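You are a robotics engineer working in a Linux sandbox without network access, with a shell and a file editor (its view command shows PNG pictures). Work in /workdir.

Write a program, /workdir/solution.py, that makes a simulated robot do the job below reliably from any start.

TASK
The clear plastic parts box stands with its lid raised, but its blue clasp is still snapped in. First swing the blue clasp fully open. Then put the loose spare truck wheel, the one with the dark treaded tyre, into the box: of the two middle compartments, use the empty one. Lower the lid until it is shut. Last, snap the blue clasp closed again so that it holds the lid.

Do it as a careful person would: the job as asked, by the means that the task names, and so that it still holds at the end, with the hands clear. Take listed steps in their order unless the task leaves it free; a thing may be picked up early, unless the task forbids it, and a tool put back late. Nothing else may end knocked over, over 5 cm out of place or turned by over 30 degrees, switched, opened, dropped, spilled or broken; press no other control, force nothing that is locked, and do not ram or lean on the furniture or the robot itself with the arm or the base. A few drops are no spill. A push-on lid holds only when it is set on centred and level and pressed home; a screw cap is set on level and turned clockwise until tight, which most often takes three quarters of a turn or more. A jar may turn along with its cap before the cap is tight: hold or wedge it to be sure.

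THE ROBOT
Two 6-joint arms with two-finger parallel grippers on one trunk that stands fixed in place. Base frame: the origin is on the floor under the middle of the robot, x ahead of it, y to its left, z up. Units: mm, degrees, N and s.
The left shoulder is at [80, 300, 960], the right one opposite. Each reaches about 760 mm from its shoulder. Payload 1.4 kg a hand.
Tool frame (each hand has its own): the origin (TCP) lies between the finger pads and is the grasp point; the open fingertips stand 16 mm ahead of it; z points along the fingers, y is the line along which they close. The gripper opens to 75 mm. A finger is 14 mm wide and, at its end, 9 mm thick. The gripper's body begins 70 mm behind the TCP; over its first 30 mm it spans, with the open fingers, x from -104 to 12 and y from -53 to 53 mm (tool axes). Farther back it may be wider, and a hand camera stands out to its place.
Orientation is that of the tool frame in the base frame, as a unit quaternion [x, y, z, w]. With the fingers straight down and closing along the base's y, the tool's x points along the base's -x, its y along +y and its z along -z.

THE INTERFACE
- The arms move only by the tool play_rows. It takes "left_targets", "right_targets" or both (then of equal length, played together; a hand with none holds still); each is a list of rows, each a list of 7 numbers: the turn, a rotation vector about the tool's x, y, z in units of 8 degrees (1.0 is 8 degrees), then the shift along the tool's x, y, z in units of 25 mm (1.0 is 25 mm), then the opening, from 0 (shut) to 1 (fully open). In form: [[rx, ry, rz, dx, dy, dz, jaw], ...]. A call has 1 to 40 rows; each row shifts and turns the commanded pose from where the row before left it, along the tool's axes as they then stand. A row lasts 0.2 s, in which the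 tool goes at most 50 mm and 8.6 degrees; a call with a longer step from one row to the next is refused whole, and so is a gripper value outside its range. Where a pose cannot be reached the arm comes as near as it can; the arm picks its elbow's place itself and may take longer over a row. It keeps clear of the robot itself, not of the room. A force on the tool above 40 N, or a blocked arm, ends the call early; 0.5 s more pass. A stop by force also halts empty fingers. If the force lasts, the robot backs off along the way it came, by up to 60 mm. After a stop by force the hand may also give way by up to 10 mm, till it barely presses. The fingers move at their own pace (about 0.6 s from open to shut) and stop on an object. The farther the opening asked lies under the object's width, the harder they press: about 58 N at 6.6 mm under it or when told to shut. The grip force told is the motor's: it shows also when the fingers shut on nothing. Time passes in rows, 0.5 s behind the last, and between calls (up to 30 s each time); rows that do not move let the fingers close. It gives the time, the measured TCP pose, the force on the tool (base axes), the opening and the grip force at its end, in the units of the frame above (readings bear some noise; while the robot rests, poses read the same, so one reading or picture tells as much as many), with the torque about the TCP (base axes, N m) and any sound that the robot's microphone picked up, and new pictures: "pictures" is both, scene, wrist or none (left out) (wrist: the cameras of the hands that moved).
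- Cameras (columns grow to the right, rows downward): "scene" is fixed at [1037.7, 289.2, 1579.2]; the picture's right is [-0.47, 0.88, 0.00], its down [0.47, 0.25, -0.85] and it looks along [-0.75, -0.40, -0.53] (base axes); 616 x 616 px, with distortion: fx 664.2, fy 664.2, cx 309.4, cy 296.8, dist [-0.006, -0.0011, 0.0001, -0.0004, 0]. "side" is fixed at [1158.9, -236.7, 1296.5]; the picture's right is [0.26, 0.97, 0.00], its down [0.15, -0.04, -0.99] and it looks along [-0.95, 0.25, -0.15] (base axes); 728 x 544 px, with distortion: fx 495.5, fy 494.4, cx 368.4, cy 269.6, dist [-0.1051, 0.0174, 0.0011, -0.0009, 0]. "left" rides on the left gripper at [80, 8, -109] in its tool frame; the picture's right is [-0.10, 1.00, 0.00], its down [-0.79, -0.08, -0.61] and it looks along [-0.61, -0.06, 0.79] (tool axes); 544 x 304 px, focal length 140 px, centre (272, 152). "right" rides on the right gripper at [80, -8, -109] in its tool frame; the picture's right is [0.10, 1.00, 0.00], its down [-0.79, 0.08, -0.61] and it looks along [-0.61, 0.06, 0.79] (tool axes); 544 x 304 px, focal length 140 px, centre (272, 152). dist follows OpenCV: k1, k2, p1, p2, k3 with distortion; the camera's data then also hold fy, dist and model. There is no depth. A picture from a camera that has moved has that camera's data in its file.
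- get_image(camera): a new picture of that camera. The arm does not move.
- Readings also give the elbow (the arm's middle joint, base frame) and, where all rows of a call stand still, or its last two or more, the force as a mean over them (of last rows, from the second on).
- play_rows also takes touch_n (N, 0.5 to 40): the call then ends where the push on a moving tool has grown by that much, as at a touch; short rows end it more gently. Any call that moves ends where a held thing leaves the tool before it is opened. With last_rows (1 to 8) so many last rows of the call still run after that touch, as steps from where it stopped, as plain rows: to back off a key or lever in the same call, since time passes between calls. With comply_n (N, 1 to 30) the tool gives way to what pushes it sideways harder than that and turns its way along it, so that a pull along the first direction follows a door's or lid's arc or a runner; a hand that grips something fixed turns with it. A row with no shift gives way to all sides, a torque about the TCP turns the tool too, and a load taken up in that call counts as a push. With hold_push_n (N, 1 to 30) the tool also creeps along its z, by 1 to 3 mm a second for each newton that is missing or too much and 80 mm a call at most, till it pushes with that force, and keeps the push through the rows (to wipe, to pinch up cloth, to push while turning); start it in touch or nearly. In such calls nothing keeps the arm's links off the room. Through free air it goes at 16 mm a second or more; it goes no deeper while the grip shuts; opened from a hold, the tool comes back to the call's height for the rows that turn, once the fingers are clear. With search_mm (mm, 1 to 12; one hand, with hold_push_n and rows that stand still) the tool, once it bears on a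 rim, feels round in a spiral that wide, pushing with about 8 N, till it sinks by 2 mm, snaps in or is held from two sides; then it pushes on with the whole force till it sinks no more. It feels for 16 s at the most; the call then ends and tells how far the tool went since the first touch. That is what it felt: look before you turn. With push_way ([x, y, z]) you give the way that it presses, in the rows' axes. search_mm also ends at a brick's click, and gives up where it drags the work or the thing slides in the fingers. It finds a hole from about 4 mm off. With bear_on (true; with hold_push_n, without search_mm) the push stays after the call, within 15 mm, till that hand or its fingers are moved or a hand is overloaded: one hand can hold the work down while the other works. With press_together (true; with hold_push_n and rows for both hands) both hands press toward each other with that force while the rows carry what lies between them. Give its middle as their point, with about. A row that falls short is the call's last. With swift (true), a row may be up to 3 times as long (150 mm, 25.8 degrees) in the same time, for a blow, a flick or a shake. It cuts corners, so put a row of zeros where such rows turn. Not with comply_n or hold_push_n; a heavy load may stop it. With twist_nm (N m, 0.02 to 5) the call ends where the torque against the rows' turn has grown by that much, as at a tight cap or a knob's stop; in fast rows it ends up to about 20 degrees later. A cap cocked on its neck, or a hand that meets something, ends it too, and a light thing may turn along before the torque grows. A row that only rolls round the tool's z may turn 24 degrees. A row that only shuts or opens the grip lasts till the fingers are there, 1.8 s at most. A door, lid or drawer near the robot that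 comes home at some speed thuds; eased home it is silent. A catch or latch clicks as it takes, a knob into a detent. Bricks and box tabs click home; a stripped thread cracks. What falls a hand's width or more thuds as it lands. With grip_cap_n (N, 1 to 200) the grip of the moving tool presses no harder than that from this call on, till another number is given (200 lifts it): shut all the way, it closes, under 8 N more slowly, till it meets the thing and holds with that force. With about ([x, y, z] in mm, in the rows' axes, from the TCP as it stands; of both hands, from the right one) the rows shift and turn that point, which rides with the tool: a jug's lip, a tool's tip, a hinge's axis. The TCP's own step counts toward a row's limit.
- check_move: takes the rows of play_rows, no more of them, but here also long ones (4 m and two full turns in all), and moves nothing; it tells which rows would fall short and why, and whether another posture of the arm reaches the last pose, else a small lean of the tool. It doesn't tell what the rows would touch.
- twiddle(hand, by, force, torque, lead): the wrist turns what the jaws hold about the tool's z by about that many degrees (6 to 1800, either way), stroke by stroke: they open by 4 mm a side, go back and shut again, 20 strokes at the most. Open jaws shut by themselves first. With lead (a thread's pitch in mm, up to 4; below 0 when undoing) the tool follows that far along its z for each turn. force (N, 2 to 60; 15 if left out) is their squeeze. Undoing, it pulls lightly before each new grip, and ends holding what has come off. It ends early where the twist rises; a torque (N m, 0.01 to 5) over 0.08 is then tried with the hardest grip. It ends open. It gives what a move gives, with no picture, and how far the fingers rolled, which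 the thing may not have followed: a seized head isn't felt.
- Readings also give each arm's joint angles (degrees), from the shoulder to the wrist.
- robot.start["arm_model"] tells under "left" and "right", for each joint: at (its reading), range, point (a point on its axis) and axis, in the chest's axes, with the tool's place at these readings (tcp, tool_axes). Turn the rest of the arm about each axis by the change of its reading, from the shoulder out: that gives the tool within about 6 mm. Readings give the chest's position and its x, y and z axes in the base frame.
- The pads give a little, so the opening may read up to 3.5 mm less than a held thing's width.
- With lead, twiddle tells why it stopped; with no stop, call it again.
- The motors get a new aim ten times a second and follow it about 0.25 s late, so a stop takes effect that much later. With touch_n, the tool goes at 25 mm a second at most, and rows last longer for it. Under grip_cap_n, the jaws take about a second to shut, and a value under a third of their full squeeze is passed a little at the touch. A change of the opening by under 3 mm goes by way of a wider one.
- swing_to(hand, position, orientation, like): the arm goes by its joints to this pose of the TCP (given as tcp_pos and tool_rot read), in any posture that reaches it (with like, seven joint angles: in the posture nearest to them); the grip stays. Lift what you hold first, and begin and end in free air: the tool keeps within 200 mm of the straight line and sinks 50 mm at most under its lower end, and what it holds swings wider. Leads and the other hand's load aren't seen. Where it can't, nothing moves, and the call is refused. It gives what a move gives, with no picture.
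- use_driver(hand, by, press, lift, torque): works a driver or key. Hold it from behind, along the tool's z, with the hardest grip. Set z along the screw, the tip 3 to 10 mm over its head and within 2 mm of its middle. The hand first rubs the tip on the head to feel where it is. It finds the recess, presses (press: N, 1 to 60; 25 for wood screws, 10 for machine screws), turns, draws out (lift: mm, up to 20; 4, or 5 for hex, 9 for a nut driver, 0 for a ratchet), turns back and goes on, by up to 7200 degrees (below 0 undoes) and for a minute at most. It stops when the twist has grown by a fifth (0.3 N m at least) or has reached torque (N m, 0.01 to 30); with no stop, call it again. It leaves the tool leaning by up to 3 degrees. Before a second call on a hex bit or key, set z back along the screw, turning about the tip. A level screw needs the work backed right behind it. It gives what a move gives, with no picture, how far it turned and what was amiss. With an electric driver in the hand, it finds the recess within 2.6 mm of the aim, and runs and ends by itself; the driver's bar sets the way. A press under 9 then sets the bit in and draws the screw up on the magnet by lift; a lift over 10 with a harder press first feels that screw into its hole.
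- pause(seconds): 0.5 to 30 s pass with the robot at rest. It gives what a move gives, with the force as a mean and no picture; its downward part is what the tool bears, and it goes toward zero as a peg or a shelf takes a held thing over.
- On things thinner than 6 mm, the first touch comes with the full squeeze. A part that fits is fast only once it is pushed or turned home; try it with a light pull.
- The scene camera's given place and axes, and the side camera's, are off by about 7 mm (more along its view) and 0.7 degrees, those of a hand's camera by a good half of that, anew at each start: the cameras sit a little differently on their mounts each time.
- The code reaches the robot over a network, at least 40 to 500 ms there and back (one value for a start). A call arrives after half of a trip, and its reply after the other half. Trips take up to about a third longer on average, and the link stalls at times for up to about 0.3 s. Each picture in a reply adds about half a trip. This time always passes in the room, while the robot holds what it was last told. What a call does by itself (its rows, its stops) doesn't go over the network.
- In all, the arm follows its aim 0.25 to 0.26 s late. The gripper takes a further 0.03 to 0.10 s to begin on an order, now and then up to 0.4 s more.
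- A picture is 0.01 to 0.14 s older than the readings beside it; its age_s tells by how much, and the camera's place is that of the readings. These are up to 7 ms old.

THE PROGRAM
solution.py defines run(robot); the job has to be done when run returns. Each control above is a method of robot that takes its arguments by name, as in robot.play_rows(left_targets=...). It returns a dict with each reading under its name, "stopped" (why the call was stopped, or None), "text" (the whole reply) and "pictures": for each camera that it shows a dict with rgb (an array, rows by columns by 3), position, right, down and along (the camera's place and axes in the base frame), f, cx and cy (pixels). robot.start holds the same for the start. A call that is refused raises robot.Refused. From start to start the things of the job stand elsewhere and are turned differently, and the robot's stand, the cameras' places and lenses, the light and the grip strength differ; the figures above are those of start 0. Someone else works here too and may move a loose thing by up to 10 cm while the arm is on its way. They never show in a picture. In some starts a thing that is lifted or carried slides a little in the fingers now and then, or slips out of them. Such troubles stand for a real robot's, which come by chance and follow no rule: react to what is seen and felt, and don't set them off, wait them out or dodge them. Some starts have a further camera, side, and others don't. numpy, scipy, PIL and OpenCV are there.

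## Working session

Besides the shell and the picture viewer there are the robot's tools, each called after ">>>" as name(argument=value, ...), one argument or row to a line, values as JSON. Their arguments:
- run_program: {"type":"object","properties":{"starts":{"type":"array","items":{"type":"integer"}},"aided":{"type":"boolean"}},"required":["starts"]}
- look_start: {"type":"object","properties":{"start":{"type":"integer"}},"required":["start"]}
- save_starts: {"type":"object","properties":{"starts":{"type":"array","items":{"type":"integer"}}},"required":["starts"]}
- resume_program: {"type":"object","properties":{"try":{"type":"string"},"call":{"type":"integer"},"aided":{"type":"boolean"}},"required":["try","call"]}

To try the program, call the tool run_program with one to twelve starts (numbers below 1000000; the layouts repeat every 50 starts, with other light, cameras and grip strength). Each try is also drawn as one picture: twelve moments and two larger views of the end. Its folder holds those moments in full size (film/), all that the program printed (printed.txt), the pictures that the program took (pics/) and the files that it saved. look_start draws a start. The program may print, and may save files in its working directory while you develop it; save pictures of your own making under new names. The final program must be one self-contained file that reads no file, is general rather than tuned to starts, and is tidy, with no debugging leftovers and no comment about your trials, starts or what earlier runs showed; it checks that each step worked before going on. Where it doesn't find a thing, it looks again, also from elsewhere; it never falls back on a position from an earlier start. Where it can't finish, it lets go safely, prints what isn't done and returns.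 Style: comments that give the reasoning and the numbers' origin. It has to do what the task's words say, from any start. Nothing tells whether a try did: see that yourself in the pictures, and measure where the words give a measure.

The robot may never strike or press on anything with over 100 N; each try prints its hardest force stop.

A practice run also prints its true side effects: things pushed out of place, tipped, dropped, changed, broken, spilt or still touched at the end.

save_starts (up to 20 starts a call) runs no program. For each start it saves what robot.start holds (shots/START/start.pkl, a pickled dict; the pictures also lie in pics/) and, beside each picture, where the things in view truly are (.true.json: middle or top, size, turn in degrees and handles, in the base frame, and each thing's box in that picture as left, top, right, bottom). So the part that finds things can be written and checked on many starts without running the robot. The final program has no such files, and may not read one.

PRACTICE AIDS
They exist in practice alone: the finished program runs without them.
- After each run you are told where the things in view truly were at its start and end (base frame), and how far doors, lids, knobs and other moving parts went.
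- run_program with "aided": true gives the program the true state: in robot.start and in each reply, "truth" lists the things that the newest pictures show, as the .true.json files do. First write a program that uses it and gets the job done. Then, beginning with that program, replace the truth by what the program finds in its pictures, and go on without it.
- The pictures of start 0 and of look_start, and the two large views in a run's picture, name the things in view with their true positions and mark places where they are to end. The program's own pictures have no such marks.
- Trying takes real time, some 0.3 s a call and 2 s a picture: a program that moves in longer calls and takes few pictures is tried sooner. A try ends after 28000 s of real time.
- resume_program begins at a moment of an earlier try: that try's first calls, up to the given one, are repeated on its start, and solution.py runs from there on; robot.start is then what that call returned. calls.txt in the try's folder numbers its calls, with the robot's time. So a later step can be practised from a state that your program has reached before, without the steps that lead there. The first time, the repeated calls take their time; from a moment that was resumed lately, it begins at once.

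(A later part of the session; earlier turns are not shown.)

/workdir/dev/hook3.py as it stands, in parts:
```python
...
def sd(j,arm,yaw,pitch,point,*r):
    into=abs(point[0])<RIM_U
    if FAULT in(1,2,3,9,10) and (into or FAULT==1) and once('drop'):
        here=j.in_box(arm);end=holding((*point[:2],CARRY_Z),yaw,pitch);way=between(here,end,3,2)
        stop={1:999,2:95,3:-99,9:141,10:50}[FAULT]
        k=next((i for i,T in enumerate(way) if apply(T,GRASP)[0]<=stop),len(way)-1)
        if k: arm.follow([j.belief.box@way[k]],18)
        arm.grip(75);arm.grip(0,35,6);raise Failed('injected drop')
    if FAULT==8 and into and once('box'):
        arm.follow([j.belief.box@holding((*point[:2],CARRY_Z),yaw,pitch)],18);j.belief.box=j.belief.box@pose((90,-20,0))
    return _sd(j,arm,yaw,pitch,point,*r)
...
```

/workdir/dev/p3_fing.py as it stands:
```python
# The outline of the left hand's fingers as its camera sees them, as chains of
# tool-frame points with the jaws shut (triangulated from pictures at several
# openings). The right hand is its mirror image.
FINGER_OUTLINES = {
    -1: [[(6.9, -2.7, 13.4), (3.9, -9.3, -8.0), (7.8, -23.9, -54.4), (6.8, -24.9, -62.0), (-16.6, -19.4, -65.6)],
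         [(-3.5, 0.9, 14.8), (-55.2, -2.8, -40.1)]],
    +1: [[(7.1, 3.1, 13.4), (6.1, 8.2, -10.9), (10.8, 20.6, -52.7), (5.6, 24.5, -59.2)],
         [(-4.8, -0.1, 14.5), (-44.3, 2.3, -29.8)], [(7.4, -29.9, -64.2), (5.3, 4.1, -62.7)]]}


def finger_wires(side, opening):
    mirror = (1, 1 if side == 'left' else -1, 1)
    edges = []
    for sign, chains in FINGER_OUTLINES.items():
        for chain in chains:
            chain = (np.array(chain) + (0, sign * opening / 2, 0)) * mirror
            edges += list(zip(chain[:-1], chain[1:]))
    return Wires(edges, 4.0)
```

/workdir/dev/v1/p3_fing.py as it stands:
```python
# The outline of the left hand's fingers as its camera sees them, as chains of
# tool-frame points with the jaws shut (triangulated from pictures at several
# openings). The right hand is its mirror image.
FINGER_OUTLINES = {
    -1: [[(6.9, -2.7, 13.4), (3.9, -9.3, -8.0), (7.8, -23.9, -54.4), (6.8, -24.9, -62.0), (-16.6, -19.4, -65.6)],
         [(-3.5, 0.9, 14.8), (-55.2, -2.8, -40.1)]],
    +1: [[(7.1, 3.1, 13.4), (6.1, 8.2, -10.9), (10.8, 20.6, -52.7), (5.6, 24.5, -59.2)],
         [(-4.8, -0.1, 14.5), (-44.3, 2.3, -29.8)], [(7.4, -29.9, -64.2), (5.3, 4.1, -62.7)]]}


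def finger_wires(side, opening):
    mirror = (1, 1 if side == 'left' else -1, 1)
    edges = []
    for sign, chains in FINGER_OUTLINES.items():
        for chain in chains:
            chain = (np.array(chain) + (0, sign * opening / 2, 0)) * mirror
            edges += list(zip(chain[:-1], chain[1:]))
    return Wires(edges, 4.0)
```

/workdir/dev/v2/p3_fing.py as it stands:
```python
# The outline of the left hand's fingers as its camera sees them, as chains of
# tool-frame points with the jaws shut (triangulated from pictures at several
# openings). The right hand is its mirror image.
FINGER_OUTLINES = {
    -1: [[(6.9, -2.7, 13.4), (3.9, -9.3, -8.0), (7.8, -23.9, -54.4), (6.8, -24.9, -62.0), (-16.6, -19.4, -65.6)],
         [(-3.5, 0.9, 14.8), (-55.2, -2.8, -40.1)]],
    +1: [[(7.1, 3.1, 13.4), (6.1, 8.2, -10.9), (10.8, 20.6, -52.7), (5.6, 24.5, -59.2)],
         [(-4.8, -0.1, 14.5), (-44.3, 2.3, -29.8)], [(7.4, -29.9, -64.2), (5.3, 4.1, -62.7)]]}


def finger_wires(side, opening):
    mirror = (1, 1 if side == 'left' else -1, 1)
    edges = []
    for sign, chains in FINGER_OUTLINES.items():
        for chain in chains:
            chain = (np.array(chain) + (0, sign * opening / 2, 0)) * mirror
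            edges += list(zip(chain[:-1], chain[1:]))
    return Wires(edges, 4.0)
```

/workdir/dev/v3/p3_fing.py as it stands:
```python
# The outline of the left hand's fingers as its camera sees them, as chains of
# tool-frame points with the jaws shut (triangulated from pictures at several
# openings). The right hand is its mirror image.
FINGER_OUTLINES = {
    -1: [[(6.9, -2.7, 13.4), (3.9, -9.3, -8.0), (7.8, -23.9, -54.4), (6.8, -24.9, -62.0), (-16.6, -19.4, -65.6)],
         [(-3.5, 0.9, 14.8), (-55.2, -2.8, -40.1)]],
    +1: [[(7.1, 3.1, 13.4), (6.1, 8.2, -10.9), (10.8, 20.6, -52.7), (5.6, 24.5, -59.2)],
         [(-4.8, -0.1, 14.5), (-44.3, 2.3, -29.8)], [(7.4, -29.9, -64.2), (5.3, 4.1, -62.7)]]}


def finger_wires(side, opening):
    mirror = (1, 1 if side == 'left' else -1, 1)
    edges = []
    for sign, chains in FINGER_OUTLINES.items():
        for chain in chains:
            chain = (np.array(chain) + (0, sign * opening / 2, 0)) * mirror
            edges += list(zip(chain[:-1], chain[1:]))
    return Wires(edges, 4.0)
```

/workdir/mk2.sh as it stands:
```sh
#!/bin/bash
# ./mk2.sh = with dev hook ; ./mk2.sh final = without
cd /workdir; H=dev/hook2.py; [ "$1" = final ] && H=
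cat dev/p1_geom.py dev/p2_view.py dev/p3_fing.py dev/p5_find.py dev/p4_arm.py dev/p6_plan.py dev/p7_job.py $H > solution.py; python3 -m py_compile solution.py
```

```bash
cd /workdir; sed -i "s/arm.grip(75);arm.grip(0,35,6);raise/arm.grip(75);raise/" dev/hook3.py; ./mk2.sh; cat dev/hook3.py >> solution.py; python3 -m py_compile solution.py && echo ok; cp dev/p[1-7]_*.py dev/v3/
```

```text
ok
```

>>> run_program(
  starts=[1010,1048,1013,1040,2003,3027,5037,8031],
  aided=true,
)

```text
start 1010: the program ran to its end; ended at 402 s after 191 calls; force stops 0; side effects: none; picture: runs/023_start1010/film.png
truly, at the start (base frame, mm): parts box clasp middle [407.0, -18.0, 891.0], turned to 0.0 degrees (shut 0.0, open 70.0); spare truck wheel middle [585.0, 260.0, 874.0], turned -74.0 degrees; middle right compartment top [492.0, -145.0, 863.0], turned -148.0 degrees; parts box lid middle [600.0, -233.0, 1042.0], turned to 85.0 degrees (shut 0.0, open 105.0); washer middle [439.0, -99.0, 865.0], turned -147.0 degrees; washer middle [441.0, -64.0, 865.0], turned -147.0 degrees; clear parts box middle [530.0, -121.0, 878.0], turned -148.0 degrees; washer middle [444.0, -30.0, 865.0], turned -147.0 degrees; ball bearing middle [562.0, -113.0, 867.0], turned -147.0 degrees; nut middle [529.0, 8.0, 868.0], turned -147.0 degrees; blue spare wheel hub middle [616.0, -203.0, 873.0], turned -127.0 degrees; nut middle [508.0, -43.0, 868.0], turned -97.0 degrees; nut middle [518.0, -17.0, 868.0], turned -122.0 degrees; grey spare wheel hub middle [621.0, -153.0, 873.0], turned -147.0 degrees; ball bearing middle [576.0, -80.0, 867.0], turned -147.0 degrees; failed grey print with shifted layers middle [706.0, 531.0, 867.0], turned 164.0 degrees
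truly, at the end (base frame, mm): parts box clasp middle [409.0, -14.0, 891.0], turned to 0.0 degrees (shut 0.0, open 70.0); spare truck wheel middle [496.0, -133.0, 878.0], turned -61.0 degrees; middle right compartment top [492.0, -142.0, 863.0], turned -149.0 degrees; parts box lid middle [529.0, -117.0, 898.0], turned to -0.0 degrees (shut 0.0, open 105.0); washer middle [440.0, -95.0, 865.0], turned -147.0 degrees; clear parts box middle [531.0, -119.0, 878.0], turned -149.0 degrees; washer middle [443.0, -61.0, 865.0], turned -147.0 degrees; blue spare wheel hub middle [616.0, -201.0, 873.0], turned -127.0 degrees
truly, parts that move: parts box clasp turns from 0 (shut) to 70 (open) degrees: 0 at the start, 0 to 70 on the way, 0 at the end; parts box lid turns from 0 (shut) to 105 (open) degrees: 85 at the start, -0 to 85 on the way, -0 at the end
Trying to put the wheel into its compartment: injected drop.
Done.

start 1048: the program ran to its end; ended at 418 s after 209 calls; force stops 0; side effects: none; picture: runs/023_start1048/film.png
truly, at the start (base frame, mm): parts box clasp middle [457.0, -18.0, 891.0], turned to 0.0 degrees (shut 0.0, open 70.0); spare truck wheel middle [605.0, 266.0, 874.0], turned -64.0 degrees; middle right compartment top [542.0, -145.0, 863.0], turned -148.0 degrees; parts box lid middle [650.0, -233.0, 1042.0], turned to 85.0 degrees (shut 0.0, open 105.0); washer middle [489.0, -99.0, 865.0], turned -147.0 degrees; washer middle [491.0, -64.0, 865.0], turned -147.0 degrees; clear parts box middle [580.0, -121.0, 878.0], turned -148.0 degrees; ball bearing middle [612.0, -113.0, 867.0], turned -147.0 degrees; blue spare wheel hub middle [666.0, -203.0, 873.0], turned -127.0 degrees; washer middle [494.0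, -30.0, 865.0], turned -147.0 degrees; nut middle [558.0, -43.0, 868.0], turned -97.0 degrees; grey spare wheel hub middle [671.0, -153.0, 873.0], turned -147.0 degrees; ball bearing middle [626.0, -80.0, 867.0], turned -147.0 degrees; nut middle [568.0, -17.0, 868.0], turned -122.0 degrees; nut middle [579.0, 8.0, 868.0], turned -147.0 degrees; sponge middle [795.0, -250.0, 876.0]
truly, at the end (base frame, mm): parts box clasp middle [464.0, -23.0, 891.0], turned to 0.0 degrees (shut 0.0, open 70.0); spare truck wheel middle [552.0, -152.0, 878.0], turned -110.0 degrees; middle right compartment top [548.0, -150.0, 863.0], turned -148.0 degrees; parts box lid middle [585.0, -124.0, 898.0], turned to -0.0 degrees (shut 0.0, open 105.0); washer middle [495.0, -103.0, 865.0], turned -147.0 degrees
truly, parts that move: parts box clasp turns from 0 (shut) to 70 (open) degrees: 0 at the start, 0 to 70 on the way, 0 at the end; parts box lid turns from 0 (shut) to 105 (open) degrees: 85 at the start, -0 to 85 on the way, -0 at the end
Trying to put the wheel into its compartment: injected drop.
Done.

start 1013: the program ran to its end; ended at 347 s after 170 calls; force stops 0; side effects: none; picture: runs/023_start1013/film.png
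truly, at the start (base frame, mm): parts box clasp middle [407.0, 173.0, 891.0], turned to 0.0 degrees (shut 0.0, open 70.0); spare truck wheel middle [638.0, 414.0, 874.0], turned 161.0 degrees; middle right compartment top [492.0, 46.0, 863.0], turned -148.0 degrees; parts box lid middle [600.0, -42.0, 1042.0], turned to 85.0 degrees (shut 0.0, open 105.0); washer middle [444.0, 161.0, 865.0], turned -147.0 degrees; nut middle [529.0, 199.0, 868.0], turned -147.0 degrees; nut middle [518.0, 174.0, 868.0], turned -122.0 degrees; washer middle [441.0, 127.0, 865.0], turned -147.0 degrees; nut middle [508.0, 148.0, 868.0], turned -97.0 degrees; washer middle [439.0, 92.0, 865.0], turned -147.0 degrees; ball bearing middle [576.0, 111.0, 867.0], turned -147.0 degrees; clear parts box middle [530.0, 70.0, 878.0], turned -148.0 degrees; ball bearing middle [562.0, 78.0, 867.0], turned -147.0 degrees; grey spare wheel hub middle [621.0, 38.0, 873.0], turned -147.0 degrees; sponge middle [745.0, -300.0, 876.0]; white USB test lamp middle [747.0, 301.0, 864.0], turned 105.0 degrees
truly, at the end (base frame, mm): parts box clasp middle [413.0, 170.0, 891.0], turned to 0.0 degrees (shut 0.0, open 70.0); spare truck wheel middle [508.0, 46.0, 878.0], turned 148.0 degrees; middle right compartment top [498.0, 43.0, 863.0], turned -148.0 degrees; parts box lid middle [534.0, 68.0, 898.0], turned to -0.0 degrees (shut 0.0, open 105.0); washer middle [448.0, 158.0, 865.0], turned -146.0 degrees; nut middle [533.0, 196.0, 868.0], turned -146.0 degrees; washer middle [446.0, 123.0, 865.0], turned -146.0 degrees; nut middle [523.0, 170.0, 868.0], turned -121.0 degrees; nut middle [513.0, 145.0, 868.0], turned -96.0 degrees; washer middle [444.0, 89.0, 865.0], turned -146.0 degrees
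truly, parts that move: parts box clasp turns from 0 (shut) to 70 (open) degrees: 0 at the start, 0 to 70 on the way, 0 at the end; parts box lid turns from 0 (shut) to 105 (open) degrees: 85 at the start, -0 to 85 on the way, -0 at the end; right catch of the spare battery slides from 0 (shut) to 3 (open) mm: -0 at the start, -0 to -0 on the way, -0 at the end
Trying to put the wheel into its compartment: injected drop.
Done.

start 1040: the program ran to its end; ended at 407 s after 195 calls; force stops 0; side effects: none; picture: runs/023_start1040/film.png
truly, at the start (base frame, mm): parts box clasp middle [457.0, -80.0, 891.0], turned to 0.0 degrees (shut 0.0, open 70.0); spare truck wheel middle [515.0, 189.0, 874.0], turned 27.0 degrees; middle right compartment top [542.0, -207.0, 863.0], turned -148.0 degrees; parts box lid middle [650.0, -295.0, 1042.0], turned to 85.0 degrees (shut 0.0, open 105.0); washer middle [489.0, -161.0, 865.0], turned -147.0 degrees; washer middle [491.0, -126.0, 865.0], turned -147.0 degrees; clear parts box middle [580.0, -183.0, 878.0], turned -148.0 degrees; washer middle [494.0, -92.0, 865.0], turned -147.0 degrees; ball bearing middle [612.0, -175.0, 867.0], turned -147.0 degrees; nut middle [558.0, -105.0, 868.0], turned -97.0 degrees; blue spare wheel hub middle [666.0, -265.0, 873.0], turned -127.0 degrees; nut middle [568.0, -79.0, 868.0], turned -122.0 degrees; ball bearing middle [626.0, -142.0, 867.0], turned -147.0 degrees; grey spare wheel hub middle [671.0, -215.0, 873.0], turned -147.0 degrees; nut middle [579.0, -54.0, 868.0], turned -147.0 degrees; sponge middle [795.0, -300.0, 876.0]
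truly, at the end (base frame, mm): parts box clasp middle [461.0, -84.0, 891.0], turned to 0.1 degrees (shut 0.0, open 70.0); spare truck wheel middle [552.0, -216.0, 878.0], turned -27.0 degrees; middle right compartment top [546.0, -211.0, 863.0], turned -148.0 degrees; parts box lid middle [583.0, -186.0, 898.0], turned to -0.0 degrees (shut 0.0, open 105.0); washer middle [493.0, -165.0, 865.0], turned -146.0 degrees; washer middle [495.0, -131.0, 865.0], turned -146.0 degrees; clear parts box middle [584.0, -187.0, 878.0], turned -148.0 degrees; washer middle [497.0, -96.0, 865.0], turned -146.0 degrees
truly, parts that move: parts box clasp turns from 0 (shut) to 70 (open) degrees: 0 at the start, 0 to 70 on the way, 0.1 at the end; parts box lid turns from 0 (shut) to 105 (open) degrees: 85 at the start, -0 to 85 on the way, -0 at the end
Trying to put the wheel into its compartment: injected drop.
Done.

start 2003: the program ran to its end; ended at 291 s after 120 calls; force stops 0; side effects: none; picture: runs/023_start2003/film.png
truly, at the start (base frame, mm): parts box clasp middle [457.0, 23.0, 891.0], turned to 0.0 degrees (shut 0.0, open 70.0); spare truck wheel middle [671.0, 255.0, 874.0], turned -103.0 degrees; middle right compartment top [542.0, -104.0, 863.0], turned -148.0 degrees; parts box lid middle [650.0, -192.0, 1042.0], turned to 85.0 degrees (shut 0.0, open 105.0); washer middle [489.0, -58.0, 865.0], turned -147.0 degrees; clear parts box middle [580.0, -80.0, 878.0], turned -148.0 degrees; washer middle [491.0, -23.0, 865.0], turned -147.0 degrees; blue spare wheel hub middle [666.0, -162.0, 873.0], turned -127.0 degrees; washer middle [494.0, 11.0, 865.0], turned -147.0 degrees; nut middle [579.0, 49.0, 868.0], turned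 -147.0 degrees; ball bearing middle [612.0, -72.0, 867.0], turned -147.0 degrees; nut middle [568.0, 24.0, 868.0], turned -122.0 degrees; grey spare wheel hub middle [671.0, -112.0, 873.0], turned -147.0 degrees; nut middle [558.0, -2.0, 868.0], turned -97.0 degrees; ball bearing middle [626.0, -39.0, 867.0], turned -147.0 degrees; sponge middle [795.0, -250.0, 876.0]
truly, at the end (base frame, mm): parts box clasp middle [447.0, 31.0, 879.0], turned to 70.0 degrees (shut 0.0, open 70.0); spare truck wheel middle [917.0, 75.0, 891.0], turned -177.0 degrees; middle right compartment top [535.0, -99.0, 863.0], turned -147.0 degrees; parts box lid middle [642.0, -184.0, 1042.0], turned to 83.8 degrees (shut 0.0, open 105.0)
truly, parts that move: parts box clasp turns from 0 (shut) to 70 (open) degrees: 0 at the start, 0 to 70 on the way, 70 at the end; parts box lid turns from 0 (shut) to 105 (open) degrees: 85 at the start, 83.8 to 85 on the way, 83.8 at the end
Trying to put the wheel into its compartment: injected drop.
Trying to put the wheel into its compartment: the wheel is out of reach.
Trying to put the wheel into its compartment: the wheel is out of reach.
Trying to put the wheel into its compartment: the wheel is out of reach.
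Trying to put the wheel into its compartment: the wheel is out of reach.
Not done: put the wheel into its compartment; shut the lid; snap the clasp closed.

start 3027: the program ran to its end; ended at 387 s after 182 calls; force stops 0; side effects: none; picture: runs/023_start3027/film.png
truly, at the start (base frame, mm): parts box clasp middle [407.0, -32.0, 891.0], turned to 0.0 degrees (shut 0.0, open 70.0); spare truck wheel middle [651.0, 172.0, 874.0], turned -147.0 degrees; middle right compartment top [492.0, -159.0, 863.0], turned -148.0 degrees; parts box lid middle [600.0, -247.0, 1042.0], turned to 85.0 degrees (shut 0.0, open 105.0); washer middle [439.0, -113.0, 865.0], turned -147.0 degrees; washer middle [441.0, -78.0, 865.0], turned -147.0 degrees; clear parts box middle [530.0, -135.0, 878.0], turned -148.0 degrees; washer middle [444.0, -44.0, 865.0], turned -147.0 degrees; ball bearing middle [562.0, -127.0, 867.0], turned -147.0 degrees; nut middle [508.0, -57.0, 868.0], turned -97.0 degrees; failed grey print with shifted layers middle [706.0, 381.0, 867.0], turned 164.0 degrees; blue spare wheel hub middle [616.0, -217.0, 873.0], turned -127.0 degrees; nut middle [529.0, -6.0, 868.0], turned -147.0 degrees; ball bearing middle [576.0, -94.0, 867.0], turned -147.0 degrees; grey spare wheel hub middle [621.0, -167.0, 873.0], turned -147.0 degrees; nut middle [518.0, -31.0, 868.0], turned -122.0 degrees
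truly, at the end (base frame, mm): parts box clasp middle [411.0, -35.0, 891.0], turned to 0.0 degrees (shut 0.0, open 70.0); spare truck wheel middle [494.0, -150.0, 878.0], turned -157.0 degrees; middle right compartment top [497.0, -161.0, 863.0], turned -148.0 degrees; parts box lid middle [533.0, -136.0, 898.0], turned to -0.0 degrees (shut 0.0, open 105.0); washer middle [443.0, -116.0, 865.0], turned -146.0 degrees; clear parts box middle [535.0, -137.0, 878.0], turned -148.0 degrees; washer middle [445.0, -81.0, 865.0], turned -146.0 degrees; blue spare wheel hub middle [621.0, -219.0, 873.0], turned -126.0 degrees; failed grey print with shifted layers middle [706.0, 381.0, 867.0], turned 164.0 degrees
truly, parts that move: parts box clasp turns from 0 (shut) to 70 (open) degrees: 0 at the start, 0 to 70 on the way, 0 at the end; parts box lid turns from 0 (shut) to 105 (open) degrees: 85 at the start, -0 to 85 on the way, -0 at the end
Trying to put the wheel into its compartment: injected drop.
Done.

start 5037: the program ran to its end; ended at 361 s after 177 calls; force stops 0; side effects: none; picture: runs/023_start5037/film.png
truly, at the start (base frame, mm): parts box clasp middle [407.0, 15.0, 891.0], turned to 0.0 degrees (shut 0.0, open 70.0); spare truck wheel middle [513.0, 294.0, 874.0], turned 94.0 degrees; middle right compartment top [492.0, -112.0, 863.0], turned -148.0 degrees; parts box lid middle [600.0, -200.0, 1042.0], turned to 85.0 degrees (shut 0.0, open 105.0); washer middle [439.0, -66.0, 865.0], turned -147.0 degrees; clear parts box middle [530.0, -88.0, 878.0], turned -148.0 degrees; blue spare wheel hub middle [616.0, -170.0, 873.0], turned -127.0 degrees; washer middle [441.0, -31.0, 865.0], turned -147.0 degrees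; ball bearing middle [562.0, -80.0, 867.0], turned -147.0 degrees; grey spare wheel hub middle [621.0, -120.0, 873.0], turned -147.0 degrees; nut middle [529.0, 41.0, 868.0], turned -147.0 degrees; washer middle [444.0, 3.0, 865.0], turned -147.0 degrees; ball bearing middle [576.0, -47.0, 867.0], turned -147.0 degrees; nut middle [508.0, -10.0, 868.0], turned -97.0 degrees; nut middle [518.0, 16.0, 868.0], turned -122.0 degrees; sponge middle [745.0, -250.0, 876.0]
truly, at the end (base frame, mm): parts box clasp middle [410.0, 16.0, 891.0], turned to 0.0 degrees (shut 0.0, open 70.0); spare truck wheel middle [499.0, -114.0, 878.0], turned 67.0 degrees; middle right compartment top [494.0, -111.0, 863.0], turned -148.0 degrees; parts box lid middle [531.0, -86.0, 898.0], turned to -0.0 degrees (shut 0.0, open 105.0); washer middle [441.0, -65.0, 865.0], turned -147.0 degrees; blue spare wheel hub middle [618.0, -169.0, 873.0], turned -127.0 degrees; clear parts box middle [532.0, -87.0, 878.0], turned -148.0 degrees
truly, parts that move: parts box clasp turns from 0 (shut) to 70 (open) degrees: 0 at the start, 0 to 70 on the way, 0 at the end; parts box lid turns from 0 (shut) to 105 (open) degrees: 85 at the start, -0 to 85 on the way, -0 at the end
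Trying to put the wheel into its compartment: the fingers missed the wheel.
Done.

start 8031: the program ran to its end; ended at 291 s after 149 calls; force stops 0; side effects: none; picture: runs/023_start8031/film.png
truly, at the start (base frame, mm): parts box clasp middle [407.0, 131.0, 891.0], turned to 0.0 degrees (shut 0.0, open 70.0); spare truck wheel middle [533.0, 401.0, 874.0], turned 83.0 degrees; middle right compartment top [492.0, 4.0, 863.0], turned -148.0 degrees; parts box lid middle [600.0, -84.0, 1042.0], turned to 85.0 degrees (shut 0.0, open 105.0); washer middle [444.0, 119.0, 865.0], turned -147.0 degrees; nut middle [529.0, 157.0, 868.0], turned -147.0 degrees; nut middle [518.0, 132.0, 868.0], turned -122.0 degrees; washer middle [441.0, 85.0, 865.0], turned -147.0 degrees; nut middle [508.0, 106.0, 868.0], turned -97.0 degrees; washer middle [439.0, 50.0, 865.0], turned -147.0 degrees; ball bearing middle [576.0, 69.0, 867.0], turned -147.0 degrees; clear parts box middle [530.0, 28.0, 878.0], turned -148.0 degrees; ball bearing middle [562.0, 36.0, 867.0], turned -147.0 degrees; blue spare wheel hub middle [616.0, -54.0, 873.0], turned -127.0 degrees; sponge middle [745.0, -300.0, 876.0]; white USB test lamp middle [747.0, 259.0, 864.0], turned 105.0 degrees
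truly, at the end (base frame, mm): parts box clasp middle [408.0, 132.0, 891.0], turned to 0.0 degrees (shut 0.0, open 70.0); spare truck wheel middle [500.0, 5.0, 878.0], turned 66.0 degrees; middle right compartment top [493.0, 5.0, 863.0], turned -148.0 degrees; parts box lid middle [530.0, 31.0, 898.0], turned to -0.0 degrees (shut 0.0, open 105.0); washer middle [445.0, 121.0, 865.0], turned -146.0 degrees; nut middle [530.0, 157.0, 868.0], turned -147.0 degrees; washer middle [443.0, 86.0, 865.0], turned -147.0 degrees; nut middle [520.0, 132.0, 868.0], turned -122.0 degrees; nut middle [510.0, 107.0, 868.0], turned -97.0 degrees; washer middle [441.0, 51.0, 865.0], turned -147.0 degrees
truly, parts that move: parts box clasp turns from 0 (shut) to 70 (open) degrees: 0 at the start, 0 to 70 on the way, 0 at the end; parts box lid turns from 0 (shut) to 105 (open) degrees: 85 at the start, -0 to 85 on the way, -0 at the end
Done.
```

```bash
cd /workdir; ./mk2.sh final; cp solution.py dev/final_a.py; awk 'length>120' solution.py | wc -l; grep -c "hook\b\|pickle\|INJECT" solution.py; grep -n "hook" solution.py; tail -12 solution.py
```

```text
0
1
30:# u and z about its pivot when it is shut: the plate, the hook and the foot.
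        if self.lid:
            raise Failed(f'the lid stands at {self.lid:.0f} degrees')


def run(robot):
    job = Job(robot)
    steps = [('open the clasp', job.open_clasp), ('put the wheel into its compartment', job.stow_wheel),
             ('shut the lid', job.lower_lid), ('snap the clasp closed', job.snap_clasp)]
    while steps and job.attempt(*steps[0]):
        steps.pop(0)
    job.clear_hands()
    print('Not done: ' + '; '.join(name for name, _ in steps) + '.' if steps else 'Done.')
```

>>> run_program(
  starts=[303,310,316,324,329,336,340,341,345,349],
)

```text
start 303: the program ran to its end; ended at 319 s after 156 calls; force stops 0; side effects: none; picture: runs/024_start303/film.png
truly, at the start (base frame, mm): parts box clasp middle [457.0, 23.0, 891.0], turned to 0.0 degrees (shut 0.0, open 70.0); spare truck wheel middle [671.0, 255.0, 874.0], turned -103.0 degrees; middle right compartment top [542.0, -104.0, 863.0], turned -148.0 degrees; parts box lid middle [650.0, -192.0, 1042.0], turned to 85.0 degrees (shut 0.0, open 105.0); washer middle [489.0, -58.0, 865.0], turned -147.0 degrees; clear parts box middle [580.0, -80.0, 878.0], turned -148.0 degrees; washer middle [491.0, -23.0, 865.0], turned -147.0 degrees; blue spare wheel hub middle [666.0, -162.0, 873.0], turned -127.0 degrees; washer middle [494.0, 11.0, 865.0], turned -147.0 degrees; ball bearing middle [612.0, -72.0, 867.0], turned -147.0 degrees; nut middle [579.0, 49.0, 868.0], turned -147.0 degrees; nut middle [568.0, 24.0, 868.0], turned -122.0 degrees; grey spare wheel hub middle [671.0, -112.0, 873.0], turned -147.0 degrees; nut middle [558.0, -2.0, 868.0], turned -97.0 degrees; ball bearing middle [626.0, -39.0, 867.0], turned -147.0 degrees; sponge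 middle [795.0, -250.0, 876.0]
truly, at the end (base frame, mm): parts box clasp middle [453.0, 27.0, 891.0], turned to 0.1 degrees (shut 0.0, open 70.0); spare truck wheel middle [542.0, -100.0, 878.0], turned -123.0 degrees; middle right compartment top [538.0, -100.0, 863.0], turned -148.0 degrees; parts box lid middle [575.0, -74.0, 898.0], turned to -0.0 degrees (shut 0.0, open 105.0)
truly, parts that move: parts box clasp turns from 0 (shut) to 70 (open) degrees: 0 at the start, 0 to 70 on the way, 0.1 at the end; parts box lid turns from 0 (shut) to 105 (open) degrees: 85 at the start, -0 to 85 on the way, -0 at the end
Done.

start 310: the program ran to its end; ended at 379 s after 170 calls; force stops 0; side effects: none; picture: runs/024_start310/film.png
truly, at the start (base frame, mm): parts box clasp middle [407.0, -18.0, 891.0], turned to 0.0 degrees (shut 0.0, open 70.0); spare truck wheel middle [585.0, 260.0, 874.0], turned -74.0 degrees; middle right compartment top [492.0, -145.0, 863.0], turned -148.0 degrees; parts box lid middle [600.0, -233.0, 1042.0], turned to 85.0 degrees (shut 0.0, open 105.0); washer middle [439.0, -99.0, 865.0], turned -147.0 degrees; washer middle [441.0, -64.0, 865.0], turned -147.0 degrees; clear parts box middle [530.0, -121.0, 878.0], turned -148.0 degrees; washer middle [444.0, -30.0, 865.0], turned -147.0 degrees; ball bearing middle [562.0, -113.0, 867.0], turned -147.0 degrees; nut middle [529.0, 8.0, 868.0], turned -147.0 degrees; blue spare wheel hub middle [616.0, -203.0, 873.0], turned -127.0 degrees; nut middle [508.0, -43.0, 868.0], turned -97.0 degrees; nut middle [518.0, -17.0, 868.0], turned -122.0 degrees; grey spare wheel hub middle [621.0, -153.0, 873.0], turned -147.0 degrees; ball bearing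 middle [576.0, -80.0, 867.0], turned -147.0 degrees; failed grey print with shifted layers middle [706.0, 531.0, 867.0], turned 164.0 degrees
truly, at the end (base frame, mm): parts box clasp middle [404.0, -18.0, 891.0], turned to 0.0 degrees (shut 0.0, open 70.0); spare truck wheel middle [492.0, -137.0, 878.0], turned -58.0 degrees; middle right compartment top [491.0, -144.0, 863.0], turned -147.0 degrees; parts box lid middle [527.0, -118.0, 898.0], turned to -0.0 degrees (shut 0.0, open 105.0); washer middle [437.0, -99.0, 865.0], turned -146.0 degrees; clear parts box middle [528.0, -120.0, 878.0], turned -147.0 degrees; washer middle [439.0, -64.0, 865.0], turned -146.0 degrees; blue spare wheel hub middle [616.0, -200.0, 873.0], turned -126.0 degrees
truly, parts that move: parts box clasp turns from 0 (shut) to 70 (open) degrees: 0 at the start, 0 to 70 on the way, 0 at the end; parts box lid turns from 0 (shut) to 105 (open) degrees: 85 at the start, -0 to 85 on the way, -0 at the end
Done.

start 316: the program ran to its end; ended at 282 s after 143 calls; force stops 0; side effects: none; picture: runs/024_start316/film.png
truly, at the start (base frame, mm): parts box clasp middle [407.0, -92.0, 891.0], turned to 0.0 degrees (shut 0.0, open 70.0); spare truck wheel middle [516.0, 51.0, 874.0], turned 166.0 degrees; middle right compartment top [492.0, -219.0, 863.0], turned -148.0 degrees; parts box lid middle [600.0, -307.0, 1042.0], turned to 85.0 degrees (shut 0.0, open 105.0); washer middle [439.0, -173.0, 865.0], turned -147.0 degrees; washer middle [441.0, -138.0, 865.0], turned -147.0 degrees; clear parts box middle [530.0, -195.0, 878.0], turned -148.0 degrees; ball bearing middle [562.0, -187.0, 867.0], turned -147.0 degrees; washer middle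 [444.0, -104.0, 865.0], turned -147.0 degrees; nut middle [508.0, -117.0, 868.0], turned -97.0 degrees; blue spare wheel hub middle [616.0, -277.0, 873.0], turned -127.0 degrees; ball bearing middle [576.0, -154.0, 867.0], turned -147.0 degrees; grey spare wheel hub middle [621.0, -227.0, 873.0], turned -147.0 degrees; nut middle [518.0, -91.0, 868.0], turned -122.0 degrees; nut middle [529.0, -66.0, 868.0], turned -147.0 degrees; sponge middle [745.0, -350.0, 876.0]
truly, at the end (base frame, mm): parts box clasp middle [407.0, -94.0, 891.0], turned to 0.0 degrees (shut 0.0, open 70.0); spare truck wheel middle [503.0, -222.0, 878.0], turned 124.0 degrees; middle right compartment top [494.0, -220.0, 863.0], turned -147.0 degrees; parts box lid middle [530.0, -194.0, 898.0], turned to -0.0 degrees (shut 0.0, open 105.0); washer middle [441.0, -175.0, 865.0], turned -146.0 degrees; washer middle [442.0, -140.0, 865.0], turned -146.0 degrees; clear parts box middle [532.0, -196.0, 878.0], turned -147.0 degrees; washer middle [444.0, -106.0, 865.0], turned -146.0 degrees; blue spare wheel hub middle [618.0, -277.0, 873.0], turned -126.0 degrees; ball bearing middle [563.0, -188.0, 867.0], turned -146.0 degrees; nut middle [509.0, -118.0, 868.0], turned -96.0 degrees; grey spare wheel hub middle [622.0, -227.0, 873.0], turned -146.0 degrees; ball bearing middle [577.0, -155.0, 867.0], turned -146.0 degrees; nut middle [519.0, -92.0, 868.0], turned -121.0 degrees
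truly, parts that move: parts box clasp turns from 0 (shut) to 70 (open) degrees: 0 at the start, 0 to 70 on the way, 0 at the end; parts box lid turns from 0 (shut) to 105 (open) degrees: 85 at the start, -0 to 85 on the way, -0 at the end
Done.

start 324: the program ran to its end; ended at 295 s after 152 calls; force stops 0; side effects: none; picture: runs/024_start324/film.png
truly, at the start (base frame, mm): parts box clasp middle [357.0, -60.0, 891.0], turned to 0.0 degrees (shut 0.0, open 70.0); spare truck wheel middle [413.0, 87.0, 874.0], turned -118.0 degrees; middle right compartment top [442.0, -187.0, 863.0], turned -148.0 degrees; parts box lid middle [550.0, -275.0, 1042.0], turned to 85.0 degrees (shut 0.0, open 105.0); washer middle [389.0, -141.0, 865.0], turned -147.0 degrees; washer middle [391.0, -106.0, 865.0], turned -147.0 degrees; clear parts box middle [480.0, -163.0, 878.0], turned -148.0 degrees; washer middle [394.0, -72.0, 865.0], turned -147.0 degrees; ball bearing middle [512.0, -155.0, 867.0], turned -147.0 degrees; nut middle [458.0, -85.0, 868.0], turned -97.0 degrees; blue spare wheel hub middle [566.0, -245.0, 873.0], turned -127.0 degrees; ball bearing middle [526.0, -122.0, 867.0], turned -147.0 degrees; grey spare wheel hub middle [571.0, -195.0, 873.0], turned -147.0 degrees; nut middle [468.0, -59.0, 868.0], turned -122.0 degrees; nut middle [479.0, -34.0, 868.0], turned -147.0 degrees; white USB test lamp middle [697.0, 68.0, 864.0], turned 105.0 degrees
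truly, at the end (base frame, mm): parts box clasp middle [359.0, -70.0, 891.0], turned to 0.0 degrees (shut 0.0, open 70.0); spare truck wheel middle [454.0, -194.0, 878.0], turned -164.0 degrees; middle right compartment top [447.0, -195.0, 863.0], turned -147.0 degrees; parts box lid middle [483.0, -169.0, 898.0], turned to -0.0 degrees (shut 0.0, open 105.0); washer middle [393.0, -149.0, 865.0], turned -145.0 degrees; clear parts box middle [484.0, -171.0, 878.0], turned -147.0 degrees; washer middle [394.0, -115.0, 865.0], turned -145.0 degrees; blue spare wheel hub middle [572.0, -250.0, 873.0], turned -125.0 degrees; ball bearing middle [515.0, -161.0, 867.0], turned -145.0 degrees; washer middle [396.0, -81.0, 865.0], turned -145.0 degrees; grey spare wheel hub middle [575.0, -200.0, 873.0], turned -145.0 degrees; nut middle [460.0, -92.0, 868.0], turned -95.0 degrees; ball bearing middle [530.0, -128.0, 867.0], turned -145.0 degrees; nut middle [470.0, -67.0, 868.0], turned -120.0 degrees
truly, parts that move: parts box clasp turns from 0 (shut) to 70 (open) degrees: 0 at the start, 0 to 70 on the way, 0 at the end; parts box lid turns from 0 (shut) to 105 (open) degrees: 85 at the start, -0 to 85 on the way, -0 at the end
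Done.

start 329: the program ran to its end; ended at 293 s after 139 calls; force stops 0; side effects: none; picture: runs/024_start329/film.png
truly, at the start (base frame, mm): parts box clasp middle [407.0, 191.0, 891.0], turned to 0.0 degrees (shut 0.0, open 70.0); spare truck wheel middle [533.0, 359.0, 874.0], turned -76.0 degrees; middle right compartment top [492.0, 64.0, 863.0], turned -148.0 degrees; parts box lid middle [600.0, -24.0, 1042.0], turned to 85.0 degrees (shut 0.0, open 105.0); washer middle [444.0, 179.0, 865.0], turned -147.0 degrees; nut middle [529.0, 217.0, 868.0], turned -147.0 degrees; washer middle [441.0, 145.0, 865.0], turned -147.0 degrees; nut middle [518.0, 192.0, 868.0], turned -122.0 degrees; nut middle [508.0, 166.0, 868.0], turned -97.0 degrees; washer middle [439.0, 110.0, 865.0], turned -147.0 degrees; ball bearing middle [576.0, 129.0, 867.0], turned -147.0 degrees; clear parts box middle [530.0, 88.0, 878.0], turned -148.0 degrees; ball bearing middle [562.0, 96.0, 867.0], turned -147.0 degrees; grey spare wheel hub middle [621.0, 56.0, 873.0], turned -147.0 degrees; white USB test lamp middle [747.0, 319.0, 864.0], turned 105.0 degrees; sponge middle [745.0, -250.0, 876.0]
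truly, at the end (base frame, mm): parts box clasp middle [410.0, 193.0, 891.0], turned to 0.1 degrees (shut 0.0, open 70.0); spare truck wheel middle [499.0, 66.0, 878.0], turned -82.0 degrees; middle right compartment top [494.0, 65.0, 863.0], turned -149.0 degrees; parts box lid middle [531.0, 90.0, 898.0], turned to -0.0 degrees (shut 0.0, open 105.0); washer middle [446.0, 180.0, 865.0], turned -147.0 degrees; nut middle [531.0, 217.0, 868.0], turned -147.0 degrees; washer middle [444.0, 146.0, 865.0], turned -147.0 degrees; nut middle [521.0, 192.0, 868.0], turned -122.0 degrees; nut middle [511.0, 167.0, 868.0], turned -97.0 degrees; washer middle [442.0, 112.0, 865.0], turned -147.0 degrees; ball bearing middle [579.0, 129.0, 867.0], turned -147.0 degrees; clear parts box middle [532.0, 88.0, 878.0], turned -149.0 degrees
truly, parts that move: parts box clasp turns from 0 (shut) to 70 (open) degrees: 0 at the start, 0 to 70 on the way, 0.1 at the end; parts box lid turns from 0 (shut) to 105 (open) degrees: 85 at the start, -0 to 85 on the way, -0 at the end
Done.

start 336: the program ran to its end; ended at 344 s after 165 calls; force stops 0; side effects: none; picture: runs/024_start336/film.png
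truly, at the start (base frame, mm): parts box clasp middle [457.0, -66.0, 891.0], turned to 0.0 degrees (shut 0.0, open 70.0); spare truck wheel middle [524.0, 177.0, 874.0], turned -153.0 degrees; middle right compartment top [542.0, -193.0, 863.0], turned -148.0 degrees; parts box lid middle [650.0, -281.0, 1042.0], turned to 85.0 degrees (shut 0.0, open 105.0); washer middle [489.0, -147.0, 865.0], turned -147.0 degrees; washer middle [491.0, -112.0, 865.0], turned -147.0 degrees; clear parts box middle [580.0, -169.0, 878.0], turned -148.0 degrees; washer middle [494.0, -78.0, 865.0], turned -147.0 degrees; ball bearing middle [612.0, -161.0, 867.0], turned -147.0 degrees; nut middle [558.0, -91.0, 868.0], turned -97.0 degrees; blue spare wheel hub middle [666.0, -251.0, 873.0], turned -127.0 degrees; ball bearing middle [626.0, -128.0, 867.0], turned -147.0 degrees; nut middle [568.0, -65.0, 868.0], turned -122.0 degrees; grey spare wheel hub middle [671.0, -201.0, 873.0], turned -147.0 degrees; nut middle [579.0, -40.0, 868.0], turned -147.0 degrees; sponge middle [795.0, -300.0, 876.0]
truly, at the end (base frame, mm): parts box clasp middle [457.0, -68.0, 891.0], turned to 0.0 degrees (shut 0.0, open 70.0); spare truck wheel middle [547.0, -200.0, 878.0], turned 169.0 degrees; middle right compartment top [543.0, -195.0, 863.0], turned -148.0 degrees; parts box lid middle [580.0, -169.0, 898.0], turned to -0.0 degrees (shut 0.0, open 105.0); washer middle [490.0, -148.0, 865.0], turned -146.0 degrees; washer middle [492.0, -114.0, 865.0], turned -146.0 degrees; clear parts box middle [581.0, -171.0, 878.0], turned -148.0 degrees
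truly, parts that move: parts box clasp turns from 0 (shut) to 70 (open) degrees: 0 at the start, 0 to 70 on the way, 0 at the end; parts box lid turns from 0 (shut) to 105 (open) degrees: 85 at the start, -0 to 85 on the way, -0 at the end
Done.

start 340: the program ran to its end; ended at 333 s after 172 calls; force stops 0; side effects: none; picture: runs/024_start340/film.png
truly, at the start (base frame, mm): parts box clasp middle [457.0, -80.0, 891.0], turned to 0.0 degrees (shut 0.0, open 70.0); spare truck wheel middle [515.0, 189.0, 874.0], turned 27.0 degrees; middle right compartment top [542.0, -207.0, 863.0], turned -148.0 degrees; parts box lid middle [650.0, -295.0, 1042.0], turned to 85.0 degrees (shut 0.0, open 105.0); washer middle [489.0, -161.0, 865.0], turned -147.0 degrees; washer middle [491.0, -126.0, 865.0], turned -147.0 degrees; clear parts box middle [580.0, -183.0, 878.0], turned -148.0 degrees; washer middle [494.0, -92.0, 865.0], turned -147.0 degrees; ball bearing middle [612.0, -175.0, 867.0], turned -147.0 degrees; nut middle [558.0, -105.0, 868.0], turned -97.0 degrees; blue spare wheel hub middle [666.0, -265.0, 873.0], turned -127.0 degrees; ball bearing middle [626.0, -142.0, 867.0], turned -147.0 degrees; nut middle [568.0, -79.0, 868.0], turned -122.0 degrees; grey spare wheel hub middle [671.0, -215.0, 873.0], turned -147.0 degrees; nut middle [579.0, -54.0, 868.0], turned -147.0 degrees; sponge middle [795.0, -300.0, 876.0]
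truly, at the end (base frame, mm): parts box clasp middle [455.0, -85.0, 891.0], turned to 0.0 degrees (shut 0.0, open 70.0); spare truck wheel middle [547.0, -214.0, 878.0], turned -27.0 degrees; middle right compartment top [542.0, -210.0, 863.0], turned -147.0 degrees; parts box lid middle [578.0, -184.0, 898.0], turned to -0.0 degrees (shut 0.0, open 105.0); washer middle [489.0, -164.0, 865.0], turned -146.0 degrees; washer middle [490.0, -130.0, 865.0], turned -146.0 degrees; clear parts box middle [580.0, -185.0, 878.0], turned -147.0 degrees; washer middle [492.0, -95.0, 865.0], turned -146.0 degrees
truly, parts that move: parts box clasp turns from 0 (shut) to 70 (open) degrees: 0 at the start, 0 to 70 on the way, 0 at the end; parts box lid turns from 0 (shut) to 105 (open) degrees: 85 at the start, -0 to 85 on the way, -0 at the end
Done.

start 341: the program ran to its end; ended at 409 s after 170 calls; force stops 0; side effects: none; picture: runs/024_start341/film.png
truly, at the start (base frame, mm): parts box clasp middle [407.0, 90.0, 891.0], turned to 0.0 degrees (shut 0.0, open 70.0); spare truck wheel middle [647.0, 213.0, 874.0], turned -125.0 degrees; middle right compartment top [492.0, -37.0, 863.0], turned -148.0 degrees; parts box lid middle [600.0, -125.0, 1042.0], turned to 85.0 degrees (shut 0.0, open 105.0); nut middle [529.0, 116.0, 868.0], turned -147.0 degrees; washer middle [444.0, 78.0, 865.0], turned -147.0 degrees; nut middle [518.0, 91.0, 868.0], turned -122.0 degrees; nut middle [508.0, 65.0, 868.0], turned -97.0 degrees; washer middle [441.0, 44.0, 865.0], turned -147.0 degrees; washer middle [439.0, 9.0, 865.0], turned -147.0 degrees; blue spare wheel hub middle [616.0, -95.0, 873.0], turned -127.0 degrees; clear parts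 box middle [530.0, -13.0, 878.0], turned -148.0 degrees; ball bearing middle [576.0, 28.0, 867.0], turned -147.0 degrees; ball bearing middle [562.0, -5.0, 867.0], turned -147.0 degrees; grey spare wheel hub middle [621.0, -45.0, 873.0], turned -147.0 degrees; white USB test lamp middle [747.0, 218.0, 864.0], turned 105.0 degrees
truly, at the end (base frame, mm): parts box clasp middle [409.0, 88.0, 879.0], turned to 70.0 degrees (shut 0.0, open 70.0); spare truck wheel middle [504.0, -47.0, 878.0], turned -125.0 degrees; middle right compartment top [498.0, -42.0, 863.0], turned -147.0 degrees; parts box lid middle [534.0, -16.0, 898.0], turned to -0.0 degrees (shut 0.0, open 105.0); washer middle [448.0, 73.0, 865.0], turned -146.0 degrees; nut middle [533.0, 111.0, 868.0], turned -146.0 degrees; nut middle [523.0, 86.0, 868.0], turned -121.0 degrees
truly, parts that move: parts box clasp turns from 0 (shut) to 70 (open) degrees: 0 at the start, 0 to 70 on the way, 70 at the end; parts box lid turns from 0 (shut) to 105 (open) degrees: 85 at the start, -0 to 85 on the way, -0 at the end
Trying to open the clasp: the left hand does not see the box.
Trying to open the clasp: the left hand does not see the box.
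Trying to snap the clasp closed: the left hand does not see the box.
Trying to snap the clasp closed: the left hand does not see the box.
Trying to snap the clasp closed: the left hand does not see the box.
Trying to snap the clasp closed: the left hand does not see the box.
Trying to snap the clasp closed: the left hand does not see the box.
Not done: snap the clasp closed.

start 345: the program ran to its end; ended at 312 s after 149 calls; force stops 0; side effects: none; picture: runs/024_start345/film.png
truly, at the start (base frame, mm): parts box clasp middle [407.0, 79.0, 891.0], turned to 0.0 degrees (shut 0.0, open 70.0); spare truck wheel middle [479.0, 212.0, 874.0], turned 25.0 degrees; middle right compartment top [492.0, -48.0, 863.0], turned -148.0 degrees; parts box lid middle [600.0, -136.0, 1042.0], turned to 85.0 degrees (shut 0.0, open 105.0); nut middle [529.0, 105.0, 868.0], turned -147.0 degrees; washer middle [444.0, 67.0, 865.0], turned -147.0 degrees; nut middle [518.0, 80.0, 868.0], turned -122.0 degrees; nut middle [508.0, 54.0, 868.0], turned -97.0 degrees; washer middle [441.0, 33.0, 865.0], turned -147.0 degrees; blue spare wheel hub middle [616.0, -106.0, 873.0], turned -127.0 degrees; washer middle [439.0, -2.0, 865.0], turned -147.0 degrees; clear parts box middle [530.0, -24.0, 878.0], turned -148.0 degrees; ball bearing middle [562.0, -16.0, 867.0], turned -147.0 degrees; grey spare wheel hub middle [621.0, -56.0, 873.0], turned -147.0 degrees; ball bearing middle [576.0, 17.0, 867.0], turned -147.0 degrees; failed grey print with shifted layers middle [706.0, 481.0, 867.0], turned 164.0 degrees
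truly, at the end (base frame, mm): parts box clasp middle [413.0, 83.0, 891.0], turned to 0.0 degrees (shut 0.0, open 70.0); spare truck wheel middle [501.0, -48.0, 878.0], turned 26.0 degrees; middle right compartment top [495.0, -46.0, 863.0], turned -149.0 degrees; parts box lid middle [533.0, -21.0, 898.0], turned to -0.0 degrees (shut 0.0, open 105.0); washer middle [448.0, 69.0, 865.0], turned -147.0 degrees; nut middle [533.0, 106.0, 868.0], turned -148.0 degrees; failed grey print with shifted layers middle [706.0, 481.0, 867.0], turned 164.0 degrees; nut middle [523.0, 81.0, 868.0], turned -123.0 degrees
truly, parts that move: parts box clasp turns from 0 (shut) to 70 (open) degrees: 0 at the start, 0 to 70 on the way, 0 at the end; parts box lid turns from 0 (shut) to 105 (open) degrees: 85 at the start, -0 to 85 on the way, -0 at the end
Done.

start 349: the program ran to its end; ended at 296 s after 147 calls; force stops 0; side effects: none; picture: runs/024_start349/film.png
truly, at the start (base frame, mm): parts box clasp middle [457.0, 66.0, 891.0], turned to 0.0 degrees (shut 0.0, open 70.0); spare truck wheel middle [694.0, 255.0, 874.0], turned 85.0 degrees; middle right compartment top [542.0, -61.0, 863.0], turned -148.0 degrees; parts box lid middle [650.0, -149.0, 1042.0], turned to 85.0 degrees (shut 0.0, open 105.0); washer middle [494.0, 54.0, 865.0], turned -147.0 degrees; nut middle [579.0, 92.0, 868.0], turned -147.0 degrees; nut middle [568.0, 67.0, 868.0], turned -122.0 degrees; washer middle [491.0, 20.0, 865.0], turned -147.0 degrees; washer middle [489.0, -15.0, 865.0], turned -147.0 degrees; nut middle [558.0, 41.0, 868.0], turned -97.0 degrees; clear parts box middle [580.0, -37.0, 878.0], turned -148.0 degrees; blue spare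 wheel hub middle [666.0, -119.0, 873.0], turned -127.0 degrees; ball bearing middle [612.0, -29.0, 867.0], turned -147.0 degrees; grey spare wheel hub middle [671.0, -69.0, 873.0], turned -147.0 degrees; ball bearing middle [626.0, 4.0, 867.0], turned -147.0 degrees; sponge middle [795.0, -300.0, 876.0]
truly, at the end (base frame, mm): parts box clasp middle [458.0, 65.0, 891.0], turned to 0.0 degrees (shut 0.0, open 70.0); spare truck wheel middle [548.0, -65.0, 878.0], turned 82.0 degrees; middle right compartment top [543.0, -62.0, 863.0], turned -148.0 degrees; parts box lid middle [580.0, -36.0, 898.0], turned to -0.0 degrees (shut 0.0, open 105.0)
truly, parts that move: parts box clasp turns from 0 (shut) to 70 (open) degrees: 0 at the start, 0 to 70 on the way, 0 at the end; parts box lid turns from 0 (shut) to 105 (open) degrees: 85 at the start, -0 to 85 on the way, -0 at the end
Done.
```

```bash
cd /workdir; ls runs/024_start341 runs/024_start341/pics | tr '\n' ' ' | sed 's/[0-9]*_[a-z]*.json //g'; echo; grep -n get_image runs/024_start341/calls.txt | tr '\n' ';' | cut -c1-1500; cat dev/mont.py
```

```text
runs/024_start341: calls.txt film film.png pics printed.txt solution.py  runs/024_start341/pics: 000_left.png 000_right.png 000_scene.png 000_side.png 007_scene.png 008_side.png 011_left.png 029_left.png 044_left.png 057_left.png 061_scene.png 062_side.png 065_left.png 082_left.png 086_scene.png 087_side.png 090_left.png 106_left.png 109_scene.png 110_side.png 112_left.png 115_left.png 117_left.png 128_left.png 138_left.png 142_right.png 144_right.png 152_right.png 155_right.png 158_right.png 171_right.png 176_left.png 179_scene.png 180_side.png 182_left.png 186_scene.png 187_side.png 189_left.png 193_scene.png 194_side.png 196_left.png 199_scene.png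 200_side.png 202_left.png 
5:5 11.9 s get_image;6:6 12.5 s get_image;8:8 22.7 s get_image;22:22 49.3 s get_image;33:33 72.5 s get_image;43:43 92.2 s get_image;46:46 101.6 s get_image;47:47 101.9 s get_image;49:49 112.7 s get_image;63:63 136.5 s get_image;66:66 146.2 s get_image;67:67 146.6 s get_image;69:69 156.6 s get_image;83:83 179.8 s get_image;85:85 188.3 s get_image;86:86 188.8 s get_image;88:88 198.1 s get_image;90:90 207.8 s get_image;92:92 211.5 s get_image;102:102 228.8 s get_image;111:111 242.6 s get_image;114:114 255.7 s get_image;116:116 261.2 s get_image;123:123 274.4 s get_image;125:125 279.8 s get_image;128:128 285.4 s get_image;140:140 304.7 s get_image;144:144 319.7 s get_image;147:147 329.1 s get_image;148:148 329.5 s get_image;150:150 339.8 s get_image;153:153 349.4 s get_image;154:154 349.8 s get_image;156:156 360.0 s get_image;159:159 369.7 s get_image;160:160 370.1 s get_image;162:162 380.0 s get_image;165:165 389.3 s get_image;166:166 389.6 s get_image;168:168 400.0 s get_image;
import sys,cv2,numpy as np
# usage: mont.py out scale cols files...   (file may end in :x0,y0,x1,y1)
out,sc,cols=sys.argv[1],float(sys.argv[2]),int(sys.argv[3]); ims=[]
for f in sys.argv[4:]:
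    n,*c=f.split(':'); im=cv2.imread(n)
    if c: x0,y0,x1,y1=map(int,c[0].split(',')); im=im[y0:y1,x0:x1]
    im=cv2.resize(im,None,fx=sc,fy=sc,interpolation=cv2.INTER_CUBIC if sc>1 else cv2.INTER_AREA)
    cv2.putText(im,n.split('/')[-1][:-4],(3,14),0,.5,(0,0,255),1); ims.append(im)
H=max(i.shape[0] for i in ims);Wd=max(i.shape[1] for i in ims)
ims=[cv2.copyMakeBorder(i,0,H-i.shape[0],0,Wd-i.shape[1],0) for i in ims]
while len(ims)%cols: ims.append(ims[0]*0)
cv2.imwrite(out,np.vstack([np.hstack(ims[r:r+cols]) for r in range(0,len(ims),cols)]))
```

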